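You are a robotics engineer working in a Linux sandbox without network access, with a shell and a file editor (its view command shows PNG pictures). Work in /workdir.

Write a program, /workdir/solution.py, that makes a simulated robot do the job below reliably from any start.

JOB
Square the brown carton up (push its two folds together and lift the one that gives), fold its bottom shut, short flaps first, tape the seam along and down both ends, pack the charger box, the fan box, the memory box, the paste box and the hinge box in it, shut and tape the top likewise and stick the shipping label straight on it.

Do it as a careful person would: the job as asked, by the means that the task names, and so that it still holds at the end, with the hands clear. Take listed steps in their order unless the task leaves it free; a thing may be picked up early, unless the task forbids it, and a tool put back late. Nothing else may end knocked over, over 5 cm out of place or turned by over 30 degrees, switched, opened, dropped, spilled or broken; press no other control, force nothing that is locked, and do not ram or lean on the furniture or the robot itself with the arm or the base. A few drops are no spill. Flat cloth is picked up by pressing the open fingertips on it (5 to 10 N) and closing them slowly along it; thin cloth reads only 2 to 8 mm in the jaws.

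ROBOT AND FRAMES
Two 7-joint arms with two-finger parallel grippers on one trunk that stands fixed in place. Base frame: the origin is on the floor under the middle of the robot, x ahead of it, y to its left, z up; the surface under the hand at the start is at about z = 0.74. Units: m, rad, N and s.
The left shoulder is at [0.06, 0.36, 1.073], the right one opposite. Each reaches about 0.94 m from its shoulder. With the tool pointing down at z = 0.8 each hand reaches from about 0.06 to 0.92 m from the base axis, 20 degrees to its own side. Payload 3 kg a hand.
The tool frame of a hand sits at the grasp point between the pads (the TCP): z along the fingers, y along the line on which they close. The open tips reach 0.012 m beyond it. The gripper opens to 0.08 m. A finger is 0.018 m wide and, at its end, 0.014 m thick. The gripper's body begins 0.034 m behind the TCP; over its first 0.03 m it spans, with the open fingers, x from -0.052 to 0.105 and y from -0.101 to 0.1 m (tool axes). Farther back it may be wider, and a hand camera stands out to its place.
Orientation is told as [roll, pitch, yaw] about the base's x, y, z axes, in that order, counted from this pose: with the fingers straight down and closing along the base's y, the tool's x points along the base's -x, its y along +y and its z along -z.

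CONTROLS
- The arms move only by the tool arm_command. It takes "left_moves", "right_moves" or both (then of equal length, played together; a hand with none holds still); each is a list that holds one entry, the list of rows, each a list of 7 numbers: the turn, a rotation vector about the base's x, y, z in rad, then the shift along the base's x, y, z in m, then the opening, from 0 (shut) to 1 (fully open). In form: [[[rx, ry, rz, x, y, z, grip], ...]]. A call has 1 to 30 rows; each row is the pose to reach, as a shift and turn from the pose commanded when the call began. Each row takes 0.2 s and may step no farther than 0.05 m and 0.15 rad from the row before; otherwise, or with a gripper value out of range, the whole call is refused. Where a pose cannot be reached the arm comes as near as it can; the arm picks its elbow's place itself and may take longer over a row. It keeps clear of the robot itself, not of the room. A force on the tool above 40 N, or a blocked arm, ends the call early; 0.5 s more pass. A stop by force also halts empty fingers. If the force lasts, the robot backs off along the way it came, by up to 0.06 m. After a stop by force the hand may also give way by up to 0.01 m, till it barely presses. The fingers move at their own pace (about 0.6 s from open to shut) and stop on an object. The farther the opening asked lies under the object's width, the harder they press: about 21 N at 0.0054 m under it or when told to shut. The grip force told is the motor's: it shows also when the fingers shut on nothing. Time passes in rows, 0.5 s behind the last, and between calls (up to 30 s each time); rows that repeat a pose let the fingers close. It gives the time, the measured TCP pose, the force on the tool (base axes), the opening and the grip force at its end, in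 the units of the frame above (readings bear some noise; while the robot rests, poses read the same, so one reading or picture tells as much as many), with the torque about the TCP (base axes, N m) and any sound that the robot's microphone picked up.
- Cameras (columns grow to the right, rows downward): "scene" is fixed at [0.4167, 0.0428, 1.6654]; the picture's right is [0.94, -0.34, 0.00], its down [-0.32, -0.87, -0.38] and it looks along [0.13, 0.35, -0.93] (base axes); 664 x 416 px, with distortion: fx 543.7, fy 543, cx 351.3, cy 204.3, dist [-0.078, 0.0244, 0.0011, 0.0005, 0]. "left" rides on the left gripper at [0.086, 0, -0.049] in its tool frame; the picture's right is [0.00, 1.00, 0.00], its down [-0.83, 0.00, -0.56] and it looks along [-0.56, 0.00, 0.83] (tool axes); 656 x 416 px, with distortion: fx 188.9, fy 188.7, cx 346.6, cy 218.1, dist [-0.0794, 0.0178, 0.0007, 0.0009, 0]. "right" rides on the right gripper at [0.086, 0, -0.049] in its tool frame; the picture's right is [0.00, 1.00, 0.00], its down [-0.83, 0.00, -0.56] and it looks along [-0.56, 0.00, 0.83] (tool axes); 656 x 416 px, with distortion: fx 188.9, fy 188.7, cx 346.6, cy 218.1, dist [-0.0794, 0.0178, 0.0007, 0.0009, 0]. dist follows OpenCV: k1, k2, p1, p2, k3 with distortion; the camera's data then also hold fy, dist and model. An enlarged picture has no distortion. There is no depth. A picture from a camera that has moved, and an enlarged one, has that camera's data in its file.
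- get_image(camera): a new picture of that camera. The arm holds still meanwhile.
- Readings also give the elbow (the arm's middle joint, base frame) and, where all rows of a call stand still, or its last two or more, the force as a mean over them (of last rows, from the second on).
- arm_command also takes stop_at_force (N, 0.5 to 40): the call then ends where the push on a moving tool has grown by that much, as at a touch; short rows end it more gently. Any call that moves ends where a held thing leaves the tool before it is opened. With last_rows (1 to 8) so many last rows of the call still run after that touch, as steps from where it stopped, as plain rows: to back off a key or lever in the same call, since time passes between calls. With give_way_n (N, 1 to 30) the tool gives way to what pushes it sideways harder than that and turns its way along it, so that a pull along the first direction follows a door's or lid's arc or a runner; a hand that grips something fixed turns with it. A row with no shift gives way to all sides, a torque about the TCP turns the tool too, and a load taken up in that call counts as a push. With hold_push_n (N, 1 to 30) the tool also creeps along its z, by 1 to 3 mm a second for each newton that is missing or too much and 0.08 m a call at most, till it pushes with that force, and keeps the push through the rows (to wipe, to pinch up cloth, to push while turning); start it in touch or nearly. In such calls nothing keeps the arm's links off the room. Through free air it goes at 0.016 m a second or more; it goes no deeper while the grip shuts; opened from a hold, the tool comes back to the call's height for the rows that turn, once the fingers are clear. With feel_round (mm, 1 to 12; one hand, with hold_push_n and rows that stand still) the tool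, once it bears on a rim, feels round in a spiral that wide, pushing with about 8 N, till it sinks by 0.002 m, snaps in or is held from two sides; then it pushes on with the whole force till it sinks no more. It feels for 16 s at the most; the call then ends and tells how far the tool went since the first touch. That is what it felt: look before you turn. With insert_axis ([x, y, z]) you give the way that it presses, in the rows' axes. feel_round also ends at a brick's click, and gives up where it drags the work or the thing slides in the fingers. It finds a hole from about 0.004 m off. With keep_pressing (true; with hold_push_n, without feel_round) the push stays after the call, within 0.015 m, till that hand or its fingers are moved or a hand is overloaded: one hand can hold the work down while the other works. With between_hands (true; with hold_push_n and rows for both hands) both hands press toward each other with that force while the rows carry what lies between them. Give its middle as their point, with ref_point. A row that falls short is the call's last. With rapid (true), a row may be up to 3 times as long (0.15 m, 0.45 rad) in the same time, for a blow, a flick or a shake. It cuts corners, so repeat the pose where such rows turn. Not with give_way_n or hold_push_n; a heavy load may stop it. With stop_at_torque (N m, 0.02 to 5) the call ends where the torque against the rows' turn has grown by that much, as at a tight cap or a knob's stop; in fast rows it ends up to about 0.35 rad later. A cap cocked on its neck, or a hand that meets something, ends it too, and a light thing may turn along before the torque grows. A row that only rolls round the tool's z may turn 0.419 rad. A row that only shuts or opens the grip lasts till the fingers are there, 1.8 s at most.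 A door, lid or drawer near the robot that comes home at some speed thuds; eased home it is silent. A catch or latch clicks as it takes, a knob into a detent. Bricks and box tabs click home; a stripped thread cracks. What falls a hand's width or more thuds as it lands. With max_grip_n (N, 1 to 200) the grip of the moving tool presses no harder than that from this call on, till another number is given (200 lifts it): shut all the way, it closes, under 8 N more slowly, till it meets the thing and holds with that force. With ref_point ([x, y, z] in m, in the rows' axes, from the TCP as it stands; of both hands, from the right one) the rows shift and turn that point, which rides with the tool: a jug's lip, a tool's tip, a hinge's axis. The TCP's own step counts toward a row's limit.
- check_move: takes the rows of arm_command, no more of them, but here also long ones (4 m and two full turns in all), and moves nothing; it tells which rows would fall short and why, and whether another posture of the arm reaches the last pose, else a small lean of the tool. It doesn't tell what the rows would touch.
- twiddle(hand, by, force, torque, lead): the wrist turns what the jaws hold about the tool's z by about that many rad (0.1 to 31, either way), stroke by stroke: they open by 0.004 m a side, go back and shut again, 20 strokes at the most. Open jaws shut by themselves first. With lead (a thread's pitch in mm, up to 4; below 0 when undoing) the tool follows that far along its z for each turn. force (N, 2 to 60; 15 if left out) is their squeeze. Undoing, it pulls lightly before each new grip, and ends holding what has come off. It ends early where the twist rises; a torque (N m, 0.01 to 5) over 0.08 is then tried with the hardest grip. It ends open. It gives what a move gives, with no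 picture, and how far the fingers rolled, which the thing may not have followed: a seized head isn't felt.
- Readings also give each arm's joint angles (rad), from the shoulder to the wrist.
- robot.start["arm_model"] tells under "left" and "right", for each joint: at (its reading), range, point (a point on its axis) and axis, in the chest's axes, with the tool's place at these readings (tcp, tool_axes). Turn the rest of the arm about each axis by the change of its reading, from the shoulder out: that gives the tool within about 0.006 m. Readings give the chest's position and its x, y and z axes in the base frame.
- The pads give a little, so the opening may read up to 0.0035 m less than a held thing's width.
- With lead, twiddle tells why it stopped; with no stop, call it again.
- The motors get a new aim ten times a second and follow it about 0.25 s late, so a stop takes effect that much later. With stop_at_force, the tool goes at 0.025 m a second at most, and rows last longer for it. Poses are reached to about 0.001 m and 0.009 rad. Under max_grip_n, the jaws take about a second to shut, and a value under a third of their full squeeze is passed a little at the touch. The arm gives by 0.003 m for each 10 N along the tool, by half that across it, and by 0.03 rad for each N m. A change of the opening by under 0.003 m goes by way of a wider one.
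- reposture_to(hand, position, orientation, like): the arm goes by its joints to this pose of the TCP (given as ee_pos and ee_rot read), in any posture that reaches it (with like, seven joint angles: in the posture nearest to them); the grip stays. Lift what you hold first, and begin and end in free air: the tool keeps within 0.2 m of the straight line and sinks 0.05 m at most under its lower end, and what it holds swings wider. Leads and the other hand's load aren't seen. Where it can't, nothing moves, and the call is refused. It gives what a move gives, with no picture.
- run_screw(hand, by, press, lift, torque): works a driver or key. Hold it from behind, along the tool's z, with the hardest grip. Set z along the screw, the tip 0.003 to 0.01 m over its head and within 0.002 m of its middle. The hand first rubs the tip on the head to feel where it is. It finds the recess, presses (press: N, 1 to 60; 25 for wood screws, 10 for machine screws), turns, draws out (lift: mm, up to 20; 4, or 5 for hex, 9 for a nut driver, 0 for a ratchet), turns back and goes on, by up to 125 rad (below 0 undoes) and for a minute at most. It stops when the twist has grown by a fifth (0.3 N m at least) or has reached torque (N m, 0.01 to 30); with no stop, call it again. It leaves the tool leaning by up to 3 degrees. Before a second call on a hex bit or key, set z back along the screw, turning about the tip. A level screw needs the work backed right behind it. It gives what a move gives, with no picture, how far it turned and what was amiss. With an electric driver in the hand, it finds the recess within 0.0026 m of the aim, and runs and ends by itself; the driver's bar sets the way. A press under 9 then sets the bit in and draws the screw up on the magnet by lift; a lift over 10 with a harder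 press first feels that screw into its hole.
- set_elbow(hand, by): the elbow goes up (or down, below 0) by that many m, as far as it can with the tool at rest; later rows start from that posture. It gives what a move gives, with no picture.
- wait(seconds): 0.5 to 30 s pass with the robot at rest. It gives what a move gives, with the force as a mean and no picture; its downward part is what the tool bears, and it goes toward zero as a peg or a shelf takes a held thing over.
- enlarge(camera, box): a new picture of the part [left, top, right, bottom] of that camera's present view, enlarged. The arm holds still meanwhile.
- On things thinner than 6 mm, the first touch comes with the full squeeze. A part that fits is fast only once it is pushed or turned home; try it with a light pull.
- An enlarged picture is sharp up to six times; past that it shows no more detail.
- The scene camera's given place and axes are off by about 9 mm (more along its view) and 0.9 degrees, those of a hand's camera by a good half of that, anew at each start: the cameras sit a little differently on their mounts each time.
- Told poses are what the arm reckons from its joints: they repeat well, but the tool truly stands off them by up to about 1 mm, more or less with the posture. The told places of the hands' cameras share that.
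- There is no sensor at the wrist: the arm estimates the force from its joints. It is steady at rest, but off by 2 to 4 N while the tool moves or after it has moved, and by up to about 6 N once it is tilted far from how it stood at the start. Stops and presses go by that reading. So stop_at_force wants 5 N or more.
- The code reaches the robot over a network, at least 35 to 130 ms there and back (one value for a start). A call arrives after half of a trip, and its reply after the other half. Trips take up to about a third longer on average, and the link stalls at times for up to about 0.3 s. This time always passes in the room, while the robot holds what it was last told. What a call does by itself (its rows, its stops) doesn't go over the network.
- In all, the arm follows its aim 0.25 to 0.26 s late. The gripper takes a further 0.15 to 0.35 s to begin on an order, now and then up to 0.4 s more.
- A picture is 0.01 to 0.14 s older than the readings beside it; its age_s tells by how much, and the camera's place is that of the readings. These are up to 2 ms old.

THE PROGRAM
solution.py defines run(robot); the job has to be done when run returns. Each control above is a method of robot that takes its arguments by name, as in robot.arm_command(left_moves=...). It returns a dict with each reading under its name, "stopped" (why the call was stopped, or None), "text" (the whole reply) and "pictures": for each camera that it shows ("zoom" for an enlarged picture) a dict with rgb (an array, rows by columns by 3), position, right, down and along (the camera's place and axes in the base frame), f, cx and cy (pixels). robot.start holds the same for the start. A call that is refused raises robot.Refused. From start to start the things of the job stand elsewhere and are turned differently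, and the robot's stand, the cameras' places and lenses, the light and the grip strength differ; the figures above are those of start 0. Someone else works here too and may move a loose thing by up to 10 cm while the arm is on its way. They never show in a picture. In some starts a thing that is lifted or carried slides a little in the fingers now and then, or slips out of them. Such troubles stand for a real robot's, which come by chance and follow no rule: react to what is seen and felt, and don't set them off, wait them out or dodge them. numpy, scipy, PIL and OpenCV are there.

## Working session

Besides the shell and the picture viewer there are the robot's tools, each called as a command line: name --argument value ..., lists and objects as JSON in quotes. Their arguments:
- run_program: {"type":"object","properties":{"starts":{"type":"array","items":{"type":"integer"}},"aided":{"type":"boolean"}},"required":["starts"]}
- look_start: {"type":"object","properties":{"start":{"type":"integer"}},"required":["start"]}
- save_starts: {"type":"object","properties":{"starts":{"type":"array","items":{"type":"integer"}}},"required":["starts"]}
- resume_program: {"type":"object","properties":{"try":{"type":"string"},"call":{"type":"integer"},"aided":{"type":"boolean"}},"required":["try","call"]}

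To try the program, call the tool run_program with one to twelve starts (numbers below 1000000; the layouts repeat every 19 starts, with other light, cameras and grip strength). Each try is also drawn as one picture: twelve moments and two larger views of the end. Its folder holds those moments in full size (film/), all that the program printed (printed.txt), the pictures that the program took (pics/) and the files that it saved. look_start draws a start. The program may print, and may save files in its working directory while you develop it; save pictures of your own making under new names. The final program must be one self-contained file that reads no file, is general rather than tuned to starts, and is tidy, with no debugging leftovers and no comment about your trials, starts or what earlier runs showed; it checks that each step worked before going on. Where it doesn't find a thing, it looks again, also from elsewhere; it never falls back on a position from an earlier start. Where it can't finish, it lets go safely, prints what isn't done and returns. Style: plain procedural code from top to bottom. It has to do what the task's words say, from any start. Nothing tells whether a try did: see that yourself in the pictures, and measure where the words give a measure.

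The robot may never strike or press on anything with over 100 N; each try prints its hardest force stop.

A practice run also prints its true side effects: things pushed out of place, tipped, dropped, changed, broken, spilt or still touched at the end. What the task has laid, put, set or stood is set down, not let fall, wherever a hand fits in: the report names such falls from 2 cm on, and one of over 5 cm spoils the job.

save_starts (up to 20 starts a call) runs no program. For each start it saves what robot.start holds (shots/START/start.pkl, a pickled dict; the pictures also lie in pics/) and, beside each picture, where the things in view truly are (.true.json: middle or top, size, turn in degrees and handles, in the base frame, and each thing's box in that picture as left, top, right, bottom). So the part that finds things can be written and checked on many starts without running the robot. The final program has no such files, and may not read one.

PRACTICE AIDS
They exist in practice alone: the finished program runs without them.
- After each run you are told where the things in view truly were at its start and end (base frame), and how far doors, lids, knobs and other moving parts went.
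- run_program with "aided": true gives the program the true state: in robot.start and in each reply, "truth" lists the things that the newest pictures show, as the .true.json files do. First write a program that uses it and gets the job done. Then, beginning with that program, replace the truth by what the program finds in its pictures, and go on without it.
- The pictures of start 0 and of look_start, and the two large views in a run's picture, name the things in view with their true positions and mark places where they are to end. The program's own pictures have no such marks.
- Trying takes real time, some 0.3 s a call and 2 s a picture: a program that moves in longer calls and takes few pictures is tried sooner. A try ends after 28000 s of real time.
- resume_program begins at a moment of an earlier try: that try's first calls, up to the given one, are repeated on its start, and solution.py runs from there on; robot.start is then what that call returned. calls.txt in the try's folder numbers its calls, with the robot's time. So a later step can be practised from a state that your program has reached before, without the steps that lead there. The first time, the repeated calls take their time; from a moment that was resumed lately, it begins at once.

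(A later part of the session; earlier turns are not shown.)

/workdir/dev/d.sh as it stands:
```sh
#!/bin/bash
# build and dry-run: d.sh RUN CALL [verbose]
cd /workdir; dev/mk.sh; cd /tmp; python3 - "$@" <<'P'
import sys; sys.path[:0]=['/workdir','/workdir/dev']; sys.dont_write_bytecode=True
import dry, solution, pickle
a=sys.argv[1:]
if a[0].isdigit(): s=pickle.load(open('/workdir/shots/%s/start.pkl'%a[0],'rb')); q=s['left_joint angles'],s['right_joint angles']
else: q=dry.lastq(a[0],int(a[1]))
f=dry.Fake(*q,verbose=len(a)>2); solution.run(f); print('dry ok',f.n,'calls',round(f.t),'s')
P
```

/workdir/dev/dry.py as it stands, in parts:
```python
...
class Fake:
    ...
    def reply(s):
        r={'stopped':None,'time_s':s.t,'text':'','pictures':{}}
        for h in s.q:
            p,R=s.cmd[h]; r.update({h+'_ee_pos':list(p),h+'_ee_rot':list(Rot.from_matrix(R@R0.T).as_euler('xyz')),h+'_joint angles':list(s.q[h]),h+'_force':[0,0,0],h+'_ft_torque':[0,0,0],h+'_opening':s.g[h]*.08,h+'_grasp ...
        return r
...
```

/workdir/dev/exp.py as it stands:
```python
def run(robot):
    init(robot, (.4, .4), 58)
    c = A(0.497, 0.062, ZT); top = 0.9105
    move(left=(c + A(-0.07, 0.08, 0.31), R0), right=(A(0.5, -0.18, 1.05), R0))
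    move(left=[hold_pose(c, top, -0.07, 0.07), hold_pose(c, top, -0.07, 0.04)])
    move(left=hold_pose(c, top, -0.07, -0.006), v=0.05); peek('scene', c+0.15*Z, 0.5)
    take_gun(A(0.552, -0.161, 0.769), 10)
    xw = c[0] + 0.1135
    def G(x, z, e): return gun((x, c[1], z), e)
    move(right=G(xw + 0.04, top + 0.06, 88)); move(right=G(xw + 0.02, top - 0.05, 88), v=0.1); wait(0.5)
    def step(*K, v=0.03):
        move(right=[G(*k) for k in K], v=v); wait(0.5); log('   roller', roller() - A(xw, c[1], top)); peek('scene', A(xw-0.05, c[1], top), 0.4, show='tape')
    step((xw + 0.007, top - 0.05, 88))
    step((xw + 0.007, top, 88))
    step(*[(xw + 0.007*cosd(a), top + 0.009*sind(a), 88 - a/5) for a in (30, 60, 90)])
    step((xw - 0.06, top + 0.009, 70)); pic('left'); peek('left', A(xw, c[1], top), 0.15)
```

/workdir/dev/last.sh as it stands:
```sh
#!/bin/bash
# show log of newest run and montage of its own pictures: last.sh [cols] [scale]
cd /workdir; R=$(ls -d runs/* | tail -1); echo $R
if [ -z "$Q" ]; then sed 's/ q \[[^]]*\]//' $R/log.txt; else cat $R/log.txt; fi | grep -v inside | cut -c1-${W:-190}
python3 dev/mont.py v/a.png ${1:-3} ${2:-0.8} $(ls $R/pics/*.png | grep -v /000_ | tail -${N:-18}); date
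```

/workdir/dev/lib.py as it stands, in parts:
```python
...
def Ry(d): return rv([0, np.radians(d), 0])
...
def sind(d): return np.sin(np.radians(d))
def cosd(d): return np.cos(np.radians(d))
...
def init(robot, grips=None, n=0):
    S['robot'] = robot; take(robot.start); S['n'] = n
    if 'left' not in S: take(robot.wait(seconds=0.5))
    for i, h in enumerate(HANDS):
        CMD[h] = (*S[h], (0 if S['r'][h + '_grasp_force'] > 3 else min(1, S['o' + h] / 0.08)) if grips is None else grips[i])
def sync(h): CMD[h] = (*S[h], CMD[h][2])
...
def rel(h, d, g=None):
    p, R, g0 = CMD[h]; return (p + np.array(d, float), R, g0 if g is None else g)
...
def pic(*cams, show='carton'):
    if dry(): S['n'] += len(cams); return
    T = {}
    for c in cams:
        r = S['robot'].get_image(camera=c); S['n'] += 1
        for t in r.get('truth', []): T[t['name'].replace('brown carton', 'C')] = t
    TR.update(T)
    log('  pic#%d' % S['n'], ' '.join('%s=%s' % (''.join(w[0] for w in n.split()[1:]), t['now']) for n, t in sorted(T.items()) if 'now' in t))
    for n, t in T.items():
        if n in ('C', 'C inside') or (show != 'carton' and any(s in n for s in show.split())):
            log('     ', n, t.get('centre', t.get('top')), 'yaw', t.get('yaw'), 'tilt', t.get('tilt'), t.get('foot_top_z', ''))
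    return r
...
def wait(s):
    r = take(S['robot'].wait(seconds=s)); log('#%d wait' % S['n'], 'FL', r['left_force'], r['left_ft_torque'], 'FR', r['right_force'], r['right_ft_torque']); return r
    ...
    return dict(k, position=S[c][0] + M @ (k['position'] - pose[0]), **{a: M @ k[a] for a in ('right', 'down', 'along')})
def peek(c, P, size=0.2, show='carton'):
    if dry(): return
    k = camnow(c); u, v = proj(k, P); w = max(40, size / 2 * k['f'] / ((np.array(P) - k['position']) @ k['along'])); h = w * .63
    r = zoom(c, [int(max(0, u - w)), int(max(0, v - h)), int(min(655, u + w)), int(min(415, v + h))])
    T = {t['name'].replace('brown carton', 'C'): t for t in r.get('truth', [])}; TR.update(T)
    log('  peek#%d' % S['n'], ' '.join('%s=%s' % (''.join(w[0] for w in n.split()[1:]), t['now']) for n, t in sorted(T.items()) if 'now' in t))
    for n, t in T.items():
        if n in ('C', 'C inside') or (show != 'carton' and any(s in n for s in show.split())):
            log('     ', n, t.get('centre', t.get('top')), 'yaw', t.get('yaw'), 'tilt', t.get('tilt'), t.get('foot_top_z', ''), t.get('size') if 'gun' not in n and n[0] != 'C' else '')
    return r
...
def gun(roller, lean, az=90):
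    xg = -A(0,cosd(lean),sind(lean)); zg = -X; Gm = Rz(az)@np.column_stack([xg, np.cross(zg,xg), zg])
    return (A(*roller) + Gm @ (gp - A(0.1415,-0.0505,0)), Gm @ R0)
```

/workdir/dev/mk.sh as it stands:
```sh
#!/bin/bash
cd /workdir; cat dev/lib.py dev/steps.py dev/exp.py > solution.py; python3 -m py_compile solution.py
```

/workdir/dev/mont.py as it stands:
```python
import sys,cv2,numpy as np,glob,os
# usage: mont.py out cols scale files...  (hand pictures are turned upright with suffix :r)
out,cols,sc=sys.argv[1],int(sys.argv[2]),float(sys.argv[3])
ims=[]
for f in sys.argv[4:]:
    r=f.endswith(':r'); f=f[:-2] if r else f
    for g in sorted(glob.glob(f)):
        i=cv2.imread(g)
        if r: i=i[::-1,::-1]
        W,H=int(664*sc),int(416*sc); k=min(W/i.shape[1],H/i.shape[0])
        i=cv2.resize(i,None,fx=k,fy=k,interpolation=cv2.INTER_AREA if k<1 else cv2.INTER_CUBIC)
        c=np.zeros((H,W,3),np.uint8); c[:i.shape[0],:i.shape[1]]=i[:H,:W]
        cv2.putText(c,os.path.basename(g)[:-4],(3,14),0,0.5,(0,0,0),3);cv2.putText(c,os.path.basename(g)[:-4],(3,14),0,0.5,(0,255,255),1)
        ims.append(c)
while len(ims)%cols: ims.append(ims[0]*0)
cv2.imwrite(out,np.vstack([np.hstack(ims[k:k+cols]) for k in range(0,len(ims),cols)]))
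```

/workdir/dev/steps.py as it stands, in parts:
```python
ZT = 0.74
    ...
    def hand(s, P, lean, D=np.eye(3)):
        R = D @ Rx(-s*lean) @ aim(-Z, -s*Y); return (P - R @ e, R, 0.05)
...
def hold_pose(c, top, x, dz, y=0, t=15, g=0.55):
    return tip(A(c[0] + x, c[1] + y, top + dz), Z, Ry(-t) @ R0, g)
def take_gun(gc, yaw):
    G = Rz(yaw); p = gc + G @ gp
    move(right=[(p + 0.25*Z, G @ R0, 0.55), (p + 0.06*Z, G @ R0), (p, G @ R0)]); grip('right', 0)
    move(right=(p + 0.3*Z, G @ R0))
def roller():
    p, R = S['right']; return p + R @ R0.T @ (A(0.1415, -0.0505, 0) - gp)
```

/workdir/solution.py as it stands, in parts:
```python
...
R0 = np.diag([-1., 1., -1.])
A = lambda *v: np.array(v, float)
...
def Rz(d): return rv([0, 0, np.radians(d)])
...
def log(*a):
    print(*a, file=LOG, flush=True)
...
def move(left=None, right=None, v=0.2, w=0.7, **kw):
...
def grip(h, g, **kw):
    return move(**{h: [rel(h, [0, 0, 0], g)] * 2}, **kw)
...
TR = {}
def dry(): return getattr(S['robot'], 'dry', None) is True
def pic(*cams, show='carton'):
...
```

View /workdir/v/a.png

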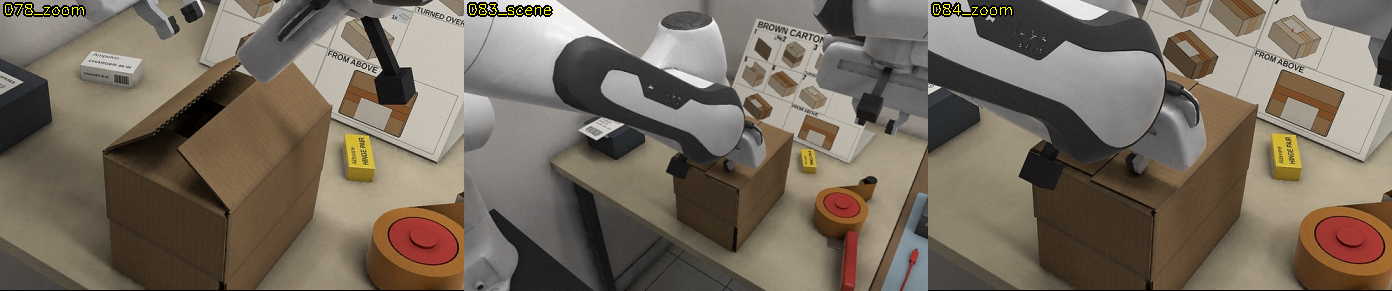

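```bash
cd /workdir && python3 - <<'E'
s=open('/workdir/dev/steps.py').read()
s=s.replace("""def take_gun(gc, yaw):
    G = Rz(yaw); p = gc + G @ gp
    move(right=[(p + 0.25*Z, G @ R0, 0.55), (p + 0.06*Z, G @ R0), (p, G @ R0)]); grip('right', 0)""","""def take_gun(gc, yaw):
    move(right=(gc + A(-0.02, -0.02, 0.25), Rz(yaw) @ R0, 0.55)); pic('right', show='gun')
    if not dry(): gc, yaw = A(*TR['red tape gun']['centre']), TR['red tape gun']['yaw']
    G = Rz(yaw); p = gc + G @ gp
    move(right=(p + 0.04*Z, G @ R0)); move(right=(p, G @ R0), v=0.05); grip('right', 0)""")
open('/workdir/dev/steps.py','w').write(s)
s=open('/workdir/dev/exp.py').read()
s=s.replace("-0.07, 0.07)","-0.08, 0.07, t=25)").replace("-0.07, 0.04)","-0.08, 0.04, t=25)").replace("-0.07, -0.006)","-0.08, -0.007, t=25)").replace("88 - a/5","88 - a/30").replace("xw - 0.06, top + 0.009, 70","xw - 0.05, top + 0.009, 85")
open('/workdir/dev/exp.py','w').write(s)
s=open('/workdir/dev/mk.sh').read()
s=s.replace("> solution.py;","dev/tail.py > solution.py;")
open('/workdir/dev/mk.sh','w').write(s)
open('/workdir/dev/tail.py','w').write('''
_run = run
def run(robot):
    try: _run(robot)
    except RuntimeError as e: log('ABORT', e)
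''')
E
dev/d.sh 015_start13 58
```

```text
#6 take_gun:217  r gun 0.008 hand
#7 take_gun:217  r gun 0.008 hand
dry ok 19 calls 31 s
```

resume_program --try "015_start13" --call 58 --aided true

```text
start 13: the program ran to its end; ended at 163 s after 29 calls; force stops 0; side effects: px carton back bottom is still touched; px carton front bottom is still touched; px gun is still touched; picture: runs/017_start13/film.png
truly, at the start (base frame, m): brown carton middle [0.477, 0.163, 0.742], turned -69.0 degrees; charger box middle [0.714, 0.407, 0.755], turned -72.0 degrees; brown carton inside top [0.44, 0.149, 0.818], turned -69.0 degrees; fan box middle [0.739, 0.224, 0.751], turned -98.0 degrees; memory box middle [0.667, 0.14, 0.749], turned -83.0 degrees; paste box middle [0.739, 0.104, 0.752], turned -70.0 degrees; hinge box middle [0.735, -0.013, 0.752], turned 29.0 degrees; shipping label middle [0.48, 0.459, 0.815], turned -92.0 degrees; label feeder middle [0.506, 0.458, 0.777], turned -92.0 degrees; brown carton left top flap middle [0.538, 0.225, 0.748], turned to 0.0 degrees (shut 90.0, open 0.0); brown carton left wall middle [0.464, 0.196, 0.748], turned to 2.0 degrees (shut 90.0, open 0.0); brown carton back top flap middle [0.609, 0.054, 0.751], turned to 0.0 degrees (shut 90.0, open 0.0); brown carton front top flap middle [0.555, 0.194, 0.742], turned to 0.0 degrees (shut 90.0, open 0.0); brown carton left bottom flap middle [0.389, 0.167, 0.748], turned to 0.0 degrees (shut 90.0, open 0.0); brown carton back wall middle [0.531, 0.024, 0.751], turned to 178.0 degrees (shut 90.0, open 0.0); red tape gun middle [0.552, -0.161, 0.769], turned 10.0 degrees
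truly, at the end (base frame, m): brown carton middle [0.499, 0.139, 0.861], turned -179.0 degrees; charger box middle [0.714, 0.407, 0.755], turned -72.0 degrees; brown carton inside top [0.5, 0.062, 0.901], turned -179.0 degrees; hinge box middle [0.735, -0.013, 0.752], turned 29.0 degrees; shipping label middle [0.48, 0.459, 0.815], turned -92.0 degrees; brown carton right bottom flap middle [0.423, 0.06, 0.903], turned to 90.8 degrees (shut 90.0, open 0.0); brown carton right wall middle [0.385, 0.061, 0.861], turned to 87.4 degrees (shut 90.0, open 0.0); red tape gun middle [0.599, 0.064, 1.066], turned 4.0 degrees; brown carton back bottom flap middle [0.494, 0.023, 0.907], turned to 90.3 degrees (shut 90.0, open 0.0); brown carton front bottom flap middle [0.5, 0.101, 0.907], turned to 90.3 degrees (shut 90.0, open 0.0); brown carton back wall middle [0.495, -0.015, 0.861], turned to 92.6 degrees (shut 90.0, open 0.0); brown carton right top flap middle [0.385, 0.061, 0.781], turned to -0.0 degrees (shut 90.0, open 0.0); brown carton left bottom flap middle [0.571, 0.064, 0.903], turned to 90.2 degrees (shut 90.0, open 0.0); brown carton back top flap middle [0.495, -0.014, 0.778], turned to 1.5 degrees (shut 90.0, open 0.0); brown carton front top flap middle [0.5, 0.139, 0.778], turned to 0.2 degrees (shut 90.0, open 0.0); brown carton left wall middle [0.609, 0.063, 0.861], turned to 87.4 degrees (shut 90.0, open 0.0)
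truly, parts that move: brown carton left top flap turns from 90 (shut) to 0 (open) degrees: 0 at the start, 0 to 0 on the way, 0 at the end; brown carton left wall turns from 90 (shut) to 0 (open) degrees: 2 at the start, 2 to 87.4 on the way, 87.4 at the end; brown carton back top flap turns from 90 (shut) to 0 (open) degrees: 0 at the start, 0 to 1.6 on the way, 1.5 at the end; brown carton front top flap turns from 90 (shut) to 0 (open) degrees: 0 at the start, 0 to 0.3 on the way, 0.2 at the end; brown carton left bottom flap turns from 90 (shut) to 0 (open) degrees: 0 at the start, 0 to 90.2 on the way, 90.2 at the end; brown carton back wall turns from 90 (shut) to 0 (open) degrees: 178 at the start, 92.6 to 178 on the way, 92.6 at the end; brown carton back bottom flap turns from 90 (shut) to 0 (open) degrees: 53.1 at the start, 53.1 to 90.3 on the way, 90.3 at the end; brown carton front bottom flap turns from 90 (shut) to 0 (open) degrees: 53.1 at the start, 53.1 to 90.3 on the way, 90.3 at the end
```

```bash
cd /workdir && N=6 dev/last.sh 3 0.7
```

```text
runs/017_start13
#59 t131 l p [0.4277 0.1421 1.0501] err [0.7 0.1 0.1] 0.3 F [2.1, -2.2, -0.2] o 0.0322 
#59 t131 r p [ 0.5008 -0.18    1.0498] err [ 0.8  0.  -0.2] 0.5 F [-0.7, 3.3, 0.1] o 0.0315 
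#60 t132 l p [0.4125 0.061  0.9656] err [ 0.7 -1.   0.2] 0.3 F [2.5, 0.8, 1.1] o 0.0442 
#61 t134 l p [0.4128 0.0614 0.9234] err [ 1.  -0.6  5. ] 0.2 F [0.5, 2.0, 13.9] o 0.0436 
  peek#63 bbf=90.3 btf=1.6 bw=92.6 fbf=90.3 ftf=0.2 lbf=90.2 rbf=90.8 rtf=-0.0 rw=87.4
      C [0.499, 0.139, 0.861] yaw -179.0 tilt 90 [0.816, 0.907] 
#64 t135 r p [ 0.5323 -0.1801  1.0188] err [ 0.3  0.9 -0.2] 0.3 F [-0.4, 0.7, -1.0] o 0.0436 
  pic#65 bbf=90.3 btf=1.6 bw=92.6 fbf=90.3 lbf=90.2 rbf=90.8 rtf=-0.0 rw=87.4
      C [0.499, 0.139, 0.861] yaw -179.0 tilt 90 [0.816, 0.907]
#66 t137 r p [ 0.5164 -0.1964  0.8108] err [ 1.1  0.5 -0.2] 0.2 F [-1.4, 1.4, -1.0] o 0.0436 
#67 t139 r p [ 0.5157 -0.196   0.7713] err [0.4 0.9 0.3] 0.2 F [-0.3, 0.6, -1.5] o 0.0436 
#68 t140 r p [ 0.5154 -0.1963  0.7714] err [0.1 0.6 0.4] 0.2 F [-0.4, -0.5, -1.2] o 0.0218 
#69 t143 r p [ 0.5154 -0.1961  1.0709] err [ 0.1  0.8 -0.1] 0.3 F [0.4, 0.6, -6.1] o 0.0218 
#70 t147 r p [0.6785 0.06   1.1542] err [ 0.9  0.  -0.9] 0.2 F [0.6, 1.9, -1.8] o 0.0218 
#71 t148 r p [0.6583 0.0599 1.0454] err [ 0.7 -0.1  0.3] 0.3 F [-1.4, 0.8, -1.4] o 0.0218 
#72 wait FL [0.9, 1.7, 12.9] [-0.1, 0.22, 0.02] FR [-1.5, 0.4, -1.5] [-0.43, 0.33, 0.15]
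#73 t151 r p [0.6465 0.0605 1.0448] err [ 1.9  0.5 -0.3] 1.0 F [3.9, -0.3, -3.3] o 0.0218 
#74 wait FL [0.7, 1.4, 13.0] [-0.06, 0.23, 0.05] FR [3.9, -0.4, -2.4] [-0.51, -0.33, 0.31]
   roller [ 0.0117 -0.0005 -0.05  ]
  peek#75 bbf=90.3 bw=92.6 fbf=90.3 lbf=90.2 rbf=90.8 rtf=-0.0 rw=87.4
      C [0.499, 0.139, 0.861] yaw -179.0 tilt 90 [0.816, 0.907] 
      red tape gun [0.665, 0.063, 1.006] yaw 4.0 tilt 90 [0.849, 1.162] 
#76 t154 r p [0.6451 0.0612 1.0947] err [ 0.5  1.2 -0.4] 0.4 F [-1.1, -0.2, -3.9] o 0.0218 
#77 wait FL [0.9, 2.0, 12.8] [-0.09, 0.2, -0.07] FR [-1.2, 0.0, -4.2] [-0.06, 0.1, -0.02]
   roller [ 0.0081  0.0004 -0.0002]
  peek#78 bbf=90.3 bw=92.6 fbf=90.3 lbf=90.2 rbf=90.8 rtf=-0.0 rw=87.4
      C [0.499, 0.139, 0.861] yaw -179.0 tilt 90 [0.816, 0.907] 
      red tape gun [0.664, 0.064, 1.055] yaw 7.0 tilt 90 [0.899, 1.211] 
#79 t158 r p [0.6285 0.0613 1.1048] err [ 0.6  1.3 -0.4] 0.4 F [0.5, 0.4, -2.5] o 0.0218 
#80 wait FL [1.2, 2.0, 12.9] [-0.07, 0.24, -0.06] FR [0.4, 0.0, -2.7] [-0.33, 0.13, 0.19]
   roller [0.0008 0.0005 0.0087]
  peek#81 bbf=90.3 bw=92.6 fbf=90.3 lbf=90.2 rbf=90.8 rtf=-0.0 rw=87.4
      C [0.499, 0.139, 0.861] yaw -179.0 tilt 90 [0.816, 0.907] 
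      red tape gun [0.649, 0.064, 1.066] yaw 4.0 tilt 90 [0.907, 1.224] 
#82 t161 r p [0.5785 0.0605 1.1052] err [ 0.6  0.5 -0. ] 0.4 F [1.1, 1.8, -2.9] o 0.0218 
#83 wait FL [1.3, 2.1, 12.9] [-0.1, 0.19, -0.09] FR [1.0, 2.0, -2.5] [-0.53, 0.28, 0.5]
   roller [-0.0494 -0.0001  0.0092]
  peek#84 bbf=90.3 bw=92.6 fbf=90.3 lbf=90.2 rbf=90.8 rtf=-0.0 rw=87.4
      C [0.499, 0.139, 0.861] yaw -179.0 tilt 90 [0.816, 0.907] 
      red tape gun [0.6, 0.064, 1.066] yaw 4.0 tilt 90 [0.908, 1.225] 
  pic#85 bbf=90.3 btf=1.5 bw=92.6 fbf=90.3 lbf=90.2 rbf=90.8 rtf=-0.0 rw=87.4
      C [0.499, 0.139, 0.861] yaw -179.0 tilt 90 [0.816, 0.907]
  peek#87 bbf=90.3 btf=1.5 bw=92.6 fbf=90.3 lbf=90.2 rbf=90.8 rtf=-0.0 rw=87.4
      C [0.499, 0.139, 0.861] yaw -179.0 tilt 90 [0.816, 0.907] 
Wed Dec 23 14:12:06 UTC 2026
```

View /workdir/v/a.png

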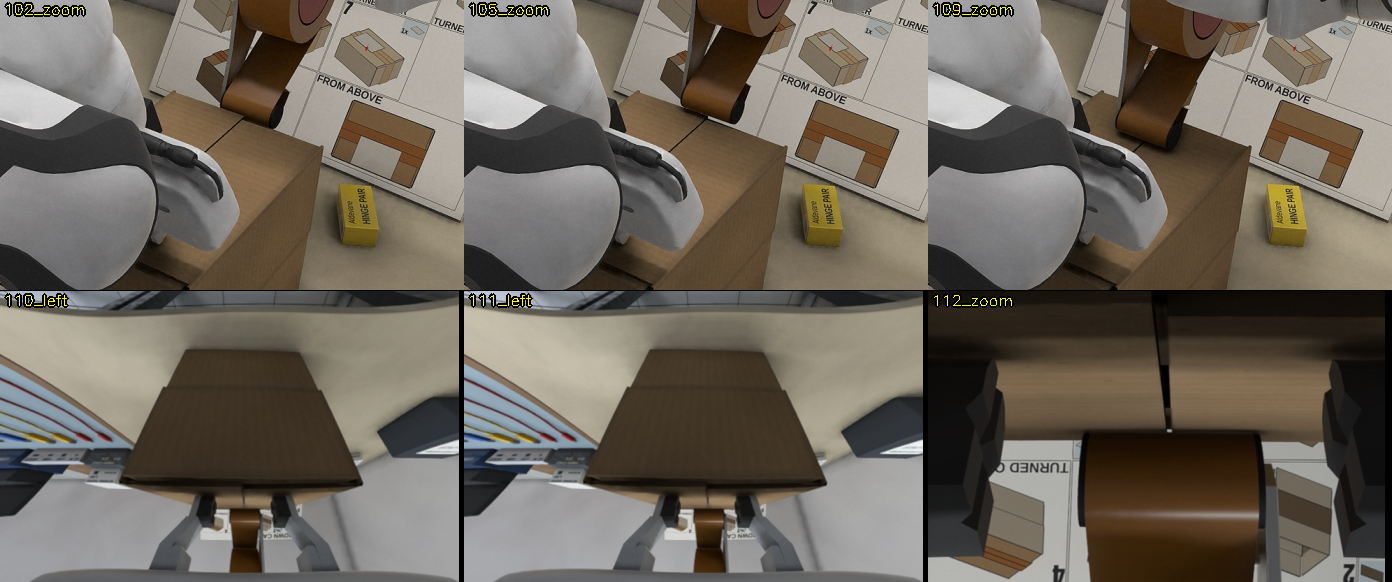

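```bash
cd /workdir
python3 - <<'E'
s=open('/workdir/dev/lib.py').read()
s=s.replace("def peek(c, P, size=0.2, show='carton'):","def peek(c, P, size=0.2, show='carton', quiet=False):")
s=s.replace("TR.update(T)\n    log('  peek","TR.update(T)\n    if quiet: return r\n    log('  peek")
open('/workdir/dev/lib.py','w').write(s)
E
cat > dev/exp.py <<'E'
def run(robot):
    init(robot, (.55, 0), 82)
    c = A(0.497, 0.062, ZT); top = 0.9088
    xw = c[0] + 0.1135
    def G(x, z, e): return gun((x, c[1], z), e)
    def step(*K, v=0.02):
        move(right=[G(*k) for k in K], v=v); wait(0.5); log('   roller', roller() - A(xw, c[1], top)); peek('scene', A(xw-0.03, c[1], top+0.01), 0.22, quiet=True)
    step((xw - 0.05, top + 0.016, 80), (xw - 0.01, top + 0.016, 80), (xw - 0.01, top + 0.006, 80))
    step((xw - 0.05, top + 0.006, 80))
    step((xw - 0.05, top + 0.03, 80))
    step((xw - 0.01, top + 0.03, 80), (xw - 0.01, top + 0.002, 80))
    step((xw - 0.05, top + 0.002, 80))
    step((xw - 0.05, top + 0.03, 80))
    log(sorted(TR))
E
dev/d.sh 017_start13 82
```

```text
#3 step:228  arms 0.079 flange/hand
#9 step:228  arms 0.078 flange/hand
#11 step:228  arms 0.079 flange/hand
dry ok 12 calls 21 s
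```

resume_program --try "017_start13" --call 82 --aided true

```text
start 13: the program ran to its end; ended at 186 s after 19 calls; force stops 0; side effects: px carton back bottom is still touched; px carton front bottom is still touched; px gun is still touched; picture: runs/018_start13/film.png
truly, at the start (base frame, m): brown carton middle [0.477, 0.163, 0.742], turned -69.0 degrees; charger box middle [0.714, 0.407, 0.755], turned -72.0 degrees; brown carton inside top [0.44, 0.149, 0.818], turned -69.0 degrees; fan box middle [0.739, 0.224, 0.751], turned -98.0 degrees; memory box middle [0.667, 0.14, 0.749], turned -83.0 degrees; paste box middle [0.739, 0.104, 0.752], turned -70.0 degrees; hinge box middle [0.735, -0.013, 0.752], turned 29.0 degrees; shipping label middle [0.48, 0.459, 0.815], turned -92.0 degrees; label feeder middle [0.506, 0.458, 0.777], turned -92.0 degrees; brown carton left top flap middle [0.538, 0.225, 0.748], turned to 0.0 degrees (shut 90.0, open 0.0); brown carton left wall middle [0.464, 0.196, 0.748], turned to 2.0 degrees (shut 90.0, open 0.0); brown carton back top flap middle [0.609, 0.054, 0.751], turned to 0.0 degrees (shut 90.0, open 0.0); brown carton front top flap middle [0.555, 0.194, 0.742], turned to 0.0 degrees (shut 90.0, open 0.0); brown carton left bottom flap middle [0.389, 0.167, 0.748], turned to 0.0 degrees (shut 90.0, open 0.0); brown carton back wall middle [0.531, 0.024, 0.751], turned to 178.0 degrees (shut 90.0, open 0.0); red tape gun middle [0.552, -0.161, 0.769], turned 10.0 degrees
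truly, at the end (base frame, m): brown carton middle [0.499, 0.139, 0.861], turned -179.0 degrees; memory box middle [0.667, 0.14, 0.749], turned -83.0 degrees; paste box middle [0.739, 0.104, 0.752], turned -70.0 degrees; hinge box middle [0.735, -0.013, 0.752], turned 29.0 degrees; shipping label middle [0.48, 0.459, 0.815], turned -92.0 degrees; brown carton right bottom flap middle [0.423, 0.06, 0.903], turned to 90.8 degrees (shut 90.0, open 0.0); brown carton right wall middle [0.385, 0.061, 0.861], turned to 87.4 degrees (shut 90.0, open 0.0); red tape gun middle [0.586, 0.063, 1.088], turned 2.0 degrees; brown carton back bottom flap middle [0.494, 0.024, 0.907], turned to 90.3 degrees (shut 90.0, open 0.0); brown carton front bottom flap middle [0.5, 0.101, 0.907], turned to 90.3 degrees (shut 90.0, open 0.0); brown carton back wall middle [0.495, -0.015, 0.861], turned to 92.6 degrees (shut 90.0, open 0.0); brown carton right top flap middle [0.385, 0.061, 0.781], turned to -0.0 degrees (shut 90.0, open 0.0); brown carton left bottom flap middle [0.571, 0.065, 0.903], turned to 90.2 degrees (shut 90.0, open 0.0); brown carton back top flap middle [0.495, -0.014, 0.778], turned to 1.4 degrees (shut 90.0, open 0.0); brown carton front top flap middle [0.5, 0.139, 0.778], turned to 0.3 degrees (shut 90.0, open 0.0); brown carton left wall middle [0.609, 0.063, 0.861], turned to 87.4 degrees (shut 90.0, open 0.0)
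truly, parts that move: brown carton left top flap turns from 90 (shut) to 0 (open) degrees: 0 at the start, 0 to 0 on the way, 0 at the end; brown carton left wall turns from 90 (shut) to 0 (open) degrees: 2 at the start, 2 to 87.4 on the way, 87.4 at the end; brown carton back top flap turns from 90 (shut) to 0 (open) degrees: 0 at the start, 0 to 1.6 on the way, 1.4 at the end; brown carton front top flap turns from 90 (shut) to 0 (open) degrees: 0 at the start, 0 to 0.3 on the way, 0.3 at the end; brown carton left bottom flap turns from 90 (shut) to 0 (open) degrees: 0 at the start, 0 to 90.2 on the way, 90.2 at the end; brown carton back wall turns from 90 (shut) to 0 (open) degrees: 178 at the start, 92.6 to 178 on the way, 92.6 at the end; brown carton back bottom flap turns from 90 (shut) to 0 (open) degrees: 53.1 at the start, 53.1 to 90.3 on the way, 90.3 at the end; brown carton front bottom flap turns from 90 (shut) to 0 (open) degrees: 53.1 at the start, 53.1 to 90.3 on the way, 90.3 at the end
```

```bash
cd /workdir && N=6 W=600 dev/last.sh 3 0.7
```

```text
runs/018_start13
#83 t166 r p [0.6009 0.0601 1.1058] err [-0.7  0.1  4.5] 0.5 F [0.4, 0.9, 8.5] o 0.0218 
     heard rip
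#84 wait FL [2.2, 1.4, 12.4] [-0.16, 0.22, -0.11] FR [0.3, 0.7, 8.2] [-0.58, 0.5, 0.11]
   roller [-0.0101  0.0003  0.0105]
#87 t169 r p [0.5615 0.0606 1.1057] err [-0.1  0.6  4.4] 0.8 F [0.9, 0.6, 6.7] o 0.0218 
     heard rip
#88 wait FL [1.7, 1.3, 12.4] [-0.04, 0.17, -0.05] FR [0.7, 0.7, 6.4] [-0.3, -0.14, 0.11]
   roller [-0.0479  0.0011  0.0104]
#90 t172 r p [0.5612 0.0598 1.125 ] err [-0.4 -0.2 -0.3] 0.3 F [-0.5, 1.6, -4.1] o 0.0218 
#91 wait FL [1.2, 1.6, 12.9] [-0.04, 0.23, -0.03] FR [-0.6, 1.4, -4.1] [-0.31, 0.3, 0.32]
   roller [-0.0501 -0.0002  0.0294]
#93 t178 r p [0.6018 0.0601 1.1054] err [0.2 0.1 8.1] 0.5 F [1.8, -1.4, 15.9] o 0.0218 
     heard rip
#94 wait FL [2.1, 1.7, 12.3] [-0.08, 0.27, -0.03] FR [1.7, -1.2, 15.6] [-0.93, 0.35, 0.27]
   roller [-0.0086  0.0007  0.0101]
#96 t181 r p [0.5622 0.0603 1.1053] err [0.6 0.3 8. ] 1.5 F [3.1, 2.8, 13.2] o 0.0218 
     heard rip
#97 wait FL [1.7, 1.7, 12.3] [-0.07, 0.3, -0.04] FR [3.0, 2.5, 13.2] [-0.42, -0.02, 0.17]
   roller [-0.0449  0.0014  0.01  ]
#99 t185 r p [0.562  0.06   1.1255] err [0.4 0.  0.2] 0.3 F [-1.0, 2.5, -3.6] o 0.0218 
#100 wait FL [1.0, 1.7, 12.9] [-0.09, 0.35, -0.1] FR [-0.8, 2.4, -3.4] [-0.38, 0.14, 0.18]
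   roller [-0.0494  0.      0.0298]
['C', 'C back bottom flap', 'C back top flap', 'C back wall', 'C front bottom flap', 'C front top flap', 'C left bottom flap', 'C left wall', 'C right bottom flap', 'C right top flap', 'C right wall', 'carton leaflet', 'hinge box', 'memory box', 'paste box', 'red plug', 'red tape gun']
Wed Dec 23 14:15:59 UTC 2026
```

View /workdir/v/a.png

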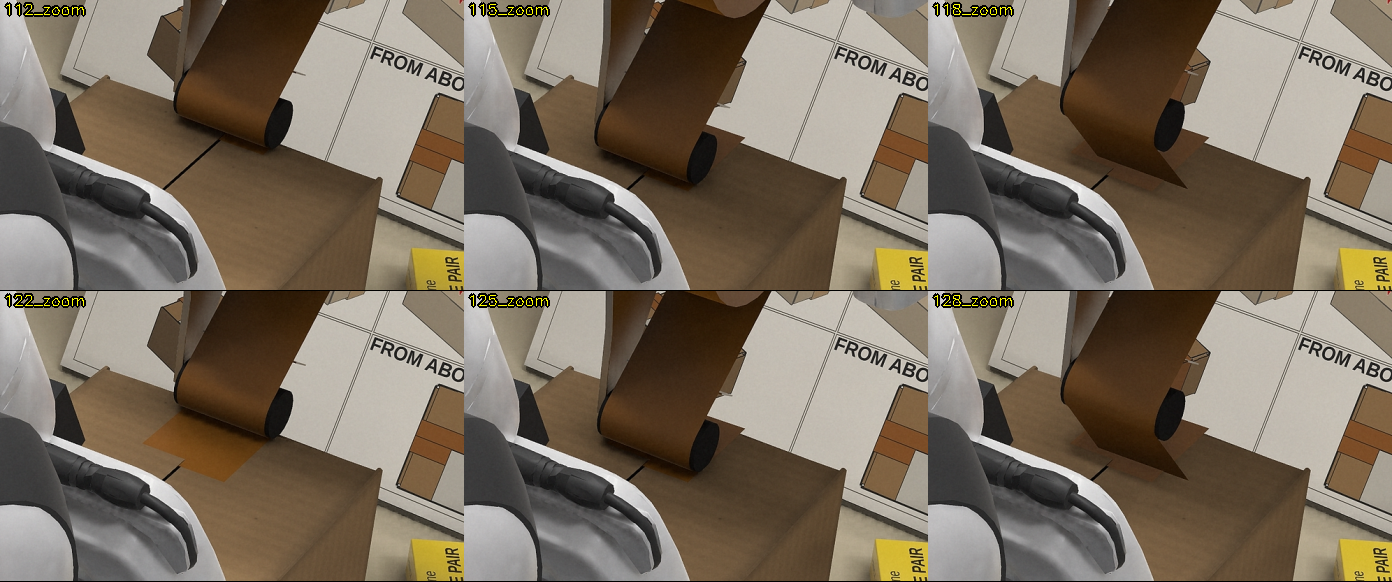

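```bash
cd /workdir && cat >> dev/steps.py <<'E'
def rolled(P, a, e, F):
    """gun pose with the roller pressed by F on point P of a face whose normal is a degrees up from +x"""
    n = A(cosd(a), 0, sind(a)); P = P + 0.0115*n; k = np.cross(Y, P - gun(P, e)[0])
    return gun(P - F*(0.0004*n + 0.03*k*(k @ n)), e)
E
cat > dev/exp.py <<'E'
def run(robot):
    init(robot, (.55, 0), 72)
    c = A(0.497, 0.062, ZT); top = 0.9088; far = A(c[0]+0.1135, c[1], top); near = A(c[0]-0.1135, c[1], top)
    def step(*K, v=0.04):
        r = move(right=[rolled(*k) for k in K], v=v); log('   roller', roller() - A(c[0], c[1], top), 'T', r['right_ft_torque']); return r
    for F in (4.5, 6, 7.5, 9):
        if 'heard' in step((far - 0.05*Z, 0, 88, F), (far - 0.043*Z, 0, 88, F)): break
    step((far - 0.006*Z, 0, 88, F))
    step(*[(far - A(.003, 0, .003), a, 88 - a/12, F) for a in (30, 60)], (far - 0.006*X, 90, 80, 9), (far - 0.05*X, 90, 80, 11))
    peek('scene', c + 0.17*Z, 0.4, show='gun')
    CMD['left'] = hold_pose(c, top, -0.08, -0.0053, t=25)
    move(left=[rel('left', 0.03*Z), (c + A(-0.05, 0.2, 0.24), R0)]); peek('scene', c + 0.17*Z, 0.4)
    step(*[(far - 0.05*X + k*(near + 0.056*X - far), 90, 80 - 42*k, 10 - 2*k) for k in np.arange(1, 7)/6]); peek('scene', c + 0.17*Z, 0.4, show='gun')
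    move(left=[(c + A(0.06, 0.2, 0.24), R0), hold_pose(c, top, 0.07, 0.02, t=-10, g=.75)]); move(left=hold_pose(c, top, 0.07, -0.005, t=-10, g=.75), v=0.03)
    step(*[(near - A(-.003, 0, .003), a, 36, F) for a in (120, 150)], (near - 0.006*Z, 180, 35, F), (near - 0.055*Z, 180, 35, F)); peek('scene', c + 0.17*Z, 0.4, show='gun')
    for e in (42, 48, 54, 60):
        r = step((near - 0.055*Z, 180, e, F)); peek('scene', near, 0.25, quiet=True)
        if r.get('heard', 'rip') != 'rip': break
    step((near - A(0.02, 0, 0.06), 180, e, 0)); peek('scene', near, 0.25, show='gun'); pic('left')
E
dev/d.sh 017_start13 72
```

```text
#6 step:230  arms 0.080 flange/hand
#7 run:237  arms 0.057 hand/hand
#11 run:239  arms 0.078 fore/hand
#16 step:230  arms 0.069 wrist/hand
#17 step:230  arms 0.075 fore/hand
dry ok 17 calls 35 s
```

resume_program --try "017_start13" --call 72 --aided true

```text
start 13: the program ran to its end; ended at 179 s after 21 calls; force stops 0; side effects: px carton back bottom is still touched; px carton front bottom is still touched; px gun is still touched; picture: runs/019_start13/film.png
truly, at the start (base frame, m): brown carton middle [0.477, 0.163, 0.742], turned -69.0 degrees; charger box middle [0.714, 0.407, 0.755], turned -72.0 degrees; brown carton inside top [0.44, 0.149, 0.818], turned -69.0 degrees; fan box middle [0.739, 0.224, 0.751], turned -98.0 degrees; memory box middle [0.667, 0.14, 0.749], turned -83.0 degrees; paste box middle [0.739, 0.104, 0.752], turned -70.0 degrees; hinge box middle [0.735, -0.013, 0.752], turned 29.0 degrees; shipping label middle [0.48, 0.459, 0.815], turned -92.0 degrees; label feeder middle [0.506, 0.458, 0.777], turned -92.0 degrees; brown carton left top flap middle [0.538, 0.225, 0.748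], turned to 0.0 degrees (shut 90.0, open 0.0); brown carton left wall middle [0.464, 0.196, 0.748], turned to 2.0 degrees (shut 90.0, open 0.0); brown carton back top flap middle [0.609, 0.054, 0.751], turned to 0.0 degrees (shut 90.0, open 0.0); brown carton front top flap middle [0.555, 0.194, 0.742], turned to 0.0 degrees (shut 90.0, open 0.0); brown carton left bottom flap middle [0.389, 0.167, 0.748], turned to 0.0 degrees (shut 90.0, open 0.0); brown carton back wall middle [0.531, 0.024, 0.751], turned to 178.0 degrees (shut 90.0, open 0.0); red tape gun middle [0.552, -0.161, 0.769], turned 10.0 degrees
truly, at the end (base frame, m): brown carton middle [0.5, 0.139, 0.861], turned -179.0 degrees; charger box middle [0.714, 0.407, 0.755], turned -72.0 degrees; brown carton inside top [0.501, 0.062, 0.901], turned -179.0 degrees; shipping label middle [0.48, 0.459, 0.815], turned -92.0 degrees; red tape gun middle [0.294, 0.064, 0.989], turned 1.0 degrees; brown carton left wall middle [0.61, 0.064, 0.861], turned to 87.4 degrees (shut 90.0, open 0.0); brown carton front bottom flap middle [0.501, 0.101, 0.907], turned to 90.3 degrees (shut 90.0, open 0.0); brown carton back bottom flap middle [0.495, 0.023, 0.907], turned to 90.3 degrees (shut 90.0, open 0.0); brown carton back wall middle [0.496, -0.015, 0.861], turned to 92.6 degrees (shut 90.0, open 0.0); brown carton right top flap middle [0.386, 0.06, 0.782], turned to -0.0 degrees (shut 90.0, open 0.0); carton leaflet middle [0.912, 0.099, 0.873], turned -95.0 degrees; red plug middle [0.578, -0.311, 0.745], turned -90.0 degrees; label feeder middle [0.506, 0.458, 0.777], turned -92.0 degrees
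truly, parts that move: brown carton left top flap turns from 90 (shut) to 0 (open) degrees: 0 at the start, 0 to 0 on the way, 0 at the end; brown carton left wall turns from 90 (shut) to 0 (open) degrees: 2 at the start, 2 to 87.4 on the way, 87.4 at the end; brown carton back top flap turns from 90 (shut) to 0 (open) degrees: 0 at the start, 0 to 1.6 on the way, 1.2 at the end; brown carton front top flap turns from 90 (shut) to 0 (open) degrees: 0 at the start, 0 to 0.5 on the way, 0.5 at the end; brown carton left bottom flap turns from 90 (shut) to 0 (open) degrees: 0 at the start, 0 to 90.2 on the way, 90.2 at the end; brown carton back wall turns from 90 (shut) to 0 (open) degrees: 178 at the start, 92.6 to 178 on the way, 92.6 at the end; brown carton back bottom flap turns from 90 (shut) to 0 (open) degrees: 53.1 at the start, 53.1 to 90.3 on the way, 90.3 at the end; brown carton front bottom flap turns from 90 (shut) to 0 (open) degrees: 53.1 at the start, 53.1 to 90.3 on the way, 90.3 at the end
```

```bash
cd /workdir && N=9 dev/last.sh 3 0.7
```

```text
runs/019_start13
#73 t151 r p [0.6446 0.0595 1.0512] err [ 1.9 -0.5  0.2] 1.4 F [4.3, 0.3, -4.1] o 0.0218 
     heard rip
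   roller [ 0.1249 -0.001  -0.0428] T [-0.42, -0.64, 0.15]
#74 t152 r p [0.644  0.0597 1.0885] err [ 1.3 -0.3  0.5] 1.4 F [3.1, 1.3, -4.2] o 0.0218 
     heard rip
   roller [ 0.1245 -0.0004 -0.0055] T [-0.39, -0.39, 0.01]
#75 t155 r p [0.5614 0.0608 1.1057] err [-0.3  0.8  3.3] 0.3 F [1.7, 0.6, 2.9] o 0.0218 
     heard rip, rip
   roller [0.0633 0.0004 0.0104] T [-0.14, 0.12, 0.21]
  peek#77 bbf=90.3 btf=1.4 bw=92.6 fbf=90.3 ftf=0.3 lbf=90.2 lw=87.4 rbf=90.8 rtf=-0.0 rw=87.4
      C [0.499, 0.139, 0.861] yaw -179.0 tilt 90 [0.816, 0.907] 
      red tape gun [0.586, 0.064, 1.069] yaw 3.0 tilt 90 [0.906, 1.231] 
#78 t158 l p [0.4478 0.2622 0.9806] err [0.8 0.2 0.6] 0.2 F [0.8, -0.6, -0.2] o 0.0442 
  peek#79 bbf=90.3 bw=92.6 fbf=90.3 ftf=0.4 lbf=90.2 lw=87.4 rbf=90.8 rw=87.4
      C [0.499, 0.139, 0.861] yaw -179.0 tilt 90 [0.816, 0.907] 
#80 t164 r p [0.3423 0.0613 1.0786] err [-0.1  1.3  2.1] 1.3 F [-0.2, 0.5, 5.1] o 0.0218 
     heard rip, rip, rip, rip
#81 t168 r p [0.2613 0.0603 1.0547] err [-0.1  0.3  1.9] 1.4 F [2.0, -1.1, 4.4] o 0.0218 
     heard rip
   roller [-0.1084  0.0001  0.0096] T [-0.3, -0.64, 0.37]
  peek#82 bbf=90.3 btf=1.2 bw=92.6 fbf=90.3 ftf=0.5 rbf=90.8 rtf=-0.0 rw=87.4
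      C [0.498, 0.139, 0.862] yaw -179.0 tilt 90 [0.816, 0.909] 
      red tape gun [0.305, 0.064, 1.044] yaw 1.0 tilt 90 [0.903, 1.186] 
#83 t170 l p [0.5694 0.0615 0.9427] err [ 0.3 -0.5  0.3] 0.1 F [0.6, -1.0, -0.4] o 0.0602 
#84 t172 l p [0.5701 0.0621 0.9214] err [1.  0.1 4. ] 0.2 F [-2.7, 0.3, 9.7] o 0.0603 
#85 t175 r p [0.2436 0.0598 0.9889] err [-1.5 -0.2  0.1] 1.1 F [-3.6, 2.5, -3.2] o 0.0218 
     heard rip
   roller [-0.1249 -0.0004 -0.0551] T [-0.32, 0.81, 0.17]
  peek#86 bbf=90.3 btf=1.2 bw=92.6 fbf=90.3 ftf=0.5 lw=87.4 rbf=90.8 rtf=-0.0 rw=87.4
      C [0.5, 0.139, 0.861] yaw -179.0 tilt 90 [0.816, 0.907] 
      red tape gun [0.287, 0.063, 0.979] yaw 0.0 tilt 90 [0.838, 1.12] 
#87 t176 r p [0.2619 0.0605 1.0039] err [-0.9  0.5  0.1] 1.4 F [-0.1, 0.0, -3.6] o 0.0218 
   roller [-0.1246  0.0006 -0.0552] T [-0.29, 0.82, 0.35]
#89 t177 r p [0.2776 0.0601 1.0147] err [-1.7  0.1  0. ] 1.3 F [-1.8, -0.4, -1.7] o 0.0218 
     heard snap
   roller [-0.1251  0.0002 -0.055 ] T [-0.63, 0.94, 0.13]
#91 t179 r p [0.2535 0.0603 1.0078] err [-0.6  0.3  0.2] 0.4 F [0.5, 0.8, -2.8] o 0.0218 
   roller [-0.1457  0.0001 -0.0598] T [-0.58, 0.4, 0.25]
  peek#92 bbf=90.3 btf=1.2 bw=92.6 fbf=90.3 ftf=0.5 rbf=90.8 rtf=-0.0 rw=87.4
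      C [0.5, 0.139, 0.861] yaw -179.0 tilt 90 [0.816, 0.907] 
      red tape gun [0.294, 0.064, 0.989] yaw 1.0 tilt 90 [0.833, 1.145] 
  pic#93 bbf=90.3 btf=1.2 bw=92.6 fbf=90.3 lw=87.4 rbf=90.8 rtf=-0.0 rw=87.4
      C [0.5, 0.139, 0.861] yaw -179.0 tilt 90 [0.816, 0.907]
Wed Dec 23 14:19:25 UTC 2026
```

View /workdir/v/a.png

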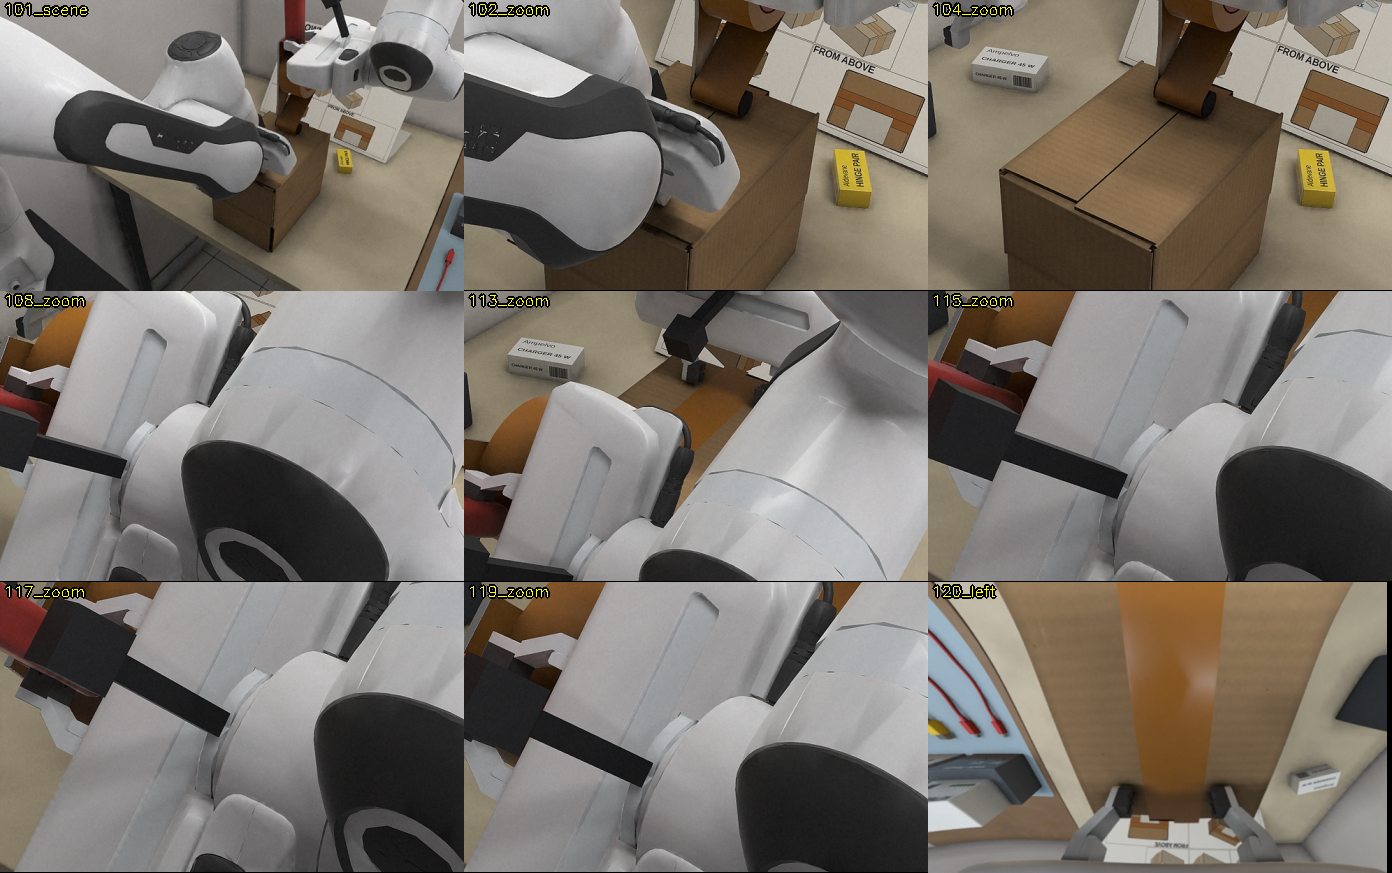

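```bash
cd /workdir && cp dev/exp.py dev/exp_tape019.py
cat > dev/exp.py <<'E'
def run(robot):
    init(robot, (.75, 0), 93)
    c = A(0.498, 0.062, ZT); top = 0.9088
    move(left=rel('left', (0, 0.1, 0.12)), right=rel('right', (0, -0.05, 0.12))); sync('left')
    G = Rz(10); p = A(0.552, -0.161, 0.769) + G @ gp
    move(right=[(p + 0.3*Z, G @ R0), (p + 0.03*Z, G @ R0)]); move(right=(p + 0.001*Z, G @ R0), v=0.03); grip('right', 0.55); move(right=(p + 0.2*Z, G @ R0)); pic('right', show='gun')
    move(right=[(A(0.33, -0.1, 1.0), R0), (A(0.30, 0.062, 0.92), Ry(-10) @ R0)]); peek('right', c + A(-0.11, 0, 0.13), 0.2)
    move(left=[(A(0.6, 0.15, 1.05), Rz(90) @ R0), (A(0.68, 0.062, 1.05), Rz(179) @ R0), (A(0.67, 0.062, 0.9), Rz(179) @ R0)]); peek('left', c + A(0.11, 0, 0.13), 0.2)
    move(left=rel('left', 0.15*Z), right=rel('right', (0.1, -0.25, 0.1))); peek('left', c + A(0, 0, 0.17), 0.3)
    move(left=[(A(0.6, 0.15, 1.05), Rz(90) @ R0), (A(0.5, 0.25, 1.05), R0)]); peek('scene', c + A(0, 0, 0.13), 0.45)
E
dev/d.sh 019_start13 93
```

```text
#1 run:229  r joint 0.111 q4
#3 run:231  r gun 0.009 hand
#4 run:231  r gun 0.009 hand
#7 run:233 SHORT left row 28 by 0.262 l joint 0.000 q7; arms -0.079 fore/wrist
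#8 run:234 SHORT left row 8 by 0.269 l joint 0.000 q7; arms -0.094 fore/flange
#9 run:235 SHORT left row 5 by 0.041 l joint 0.000 q7; arms 0.053 fore/hand
dry ok 9 calls 28 s
```

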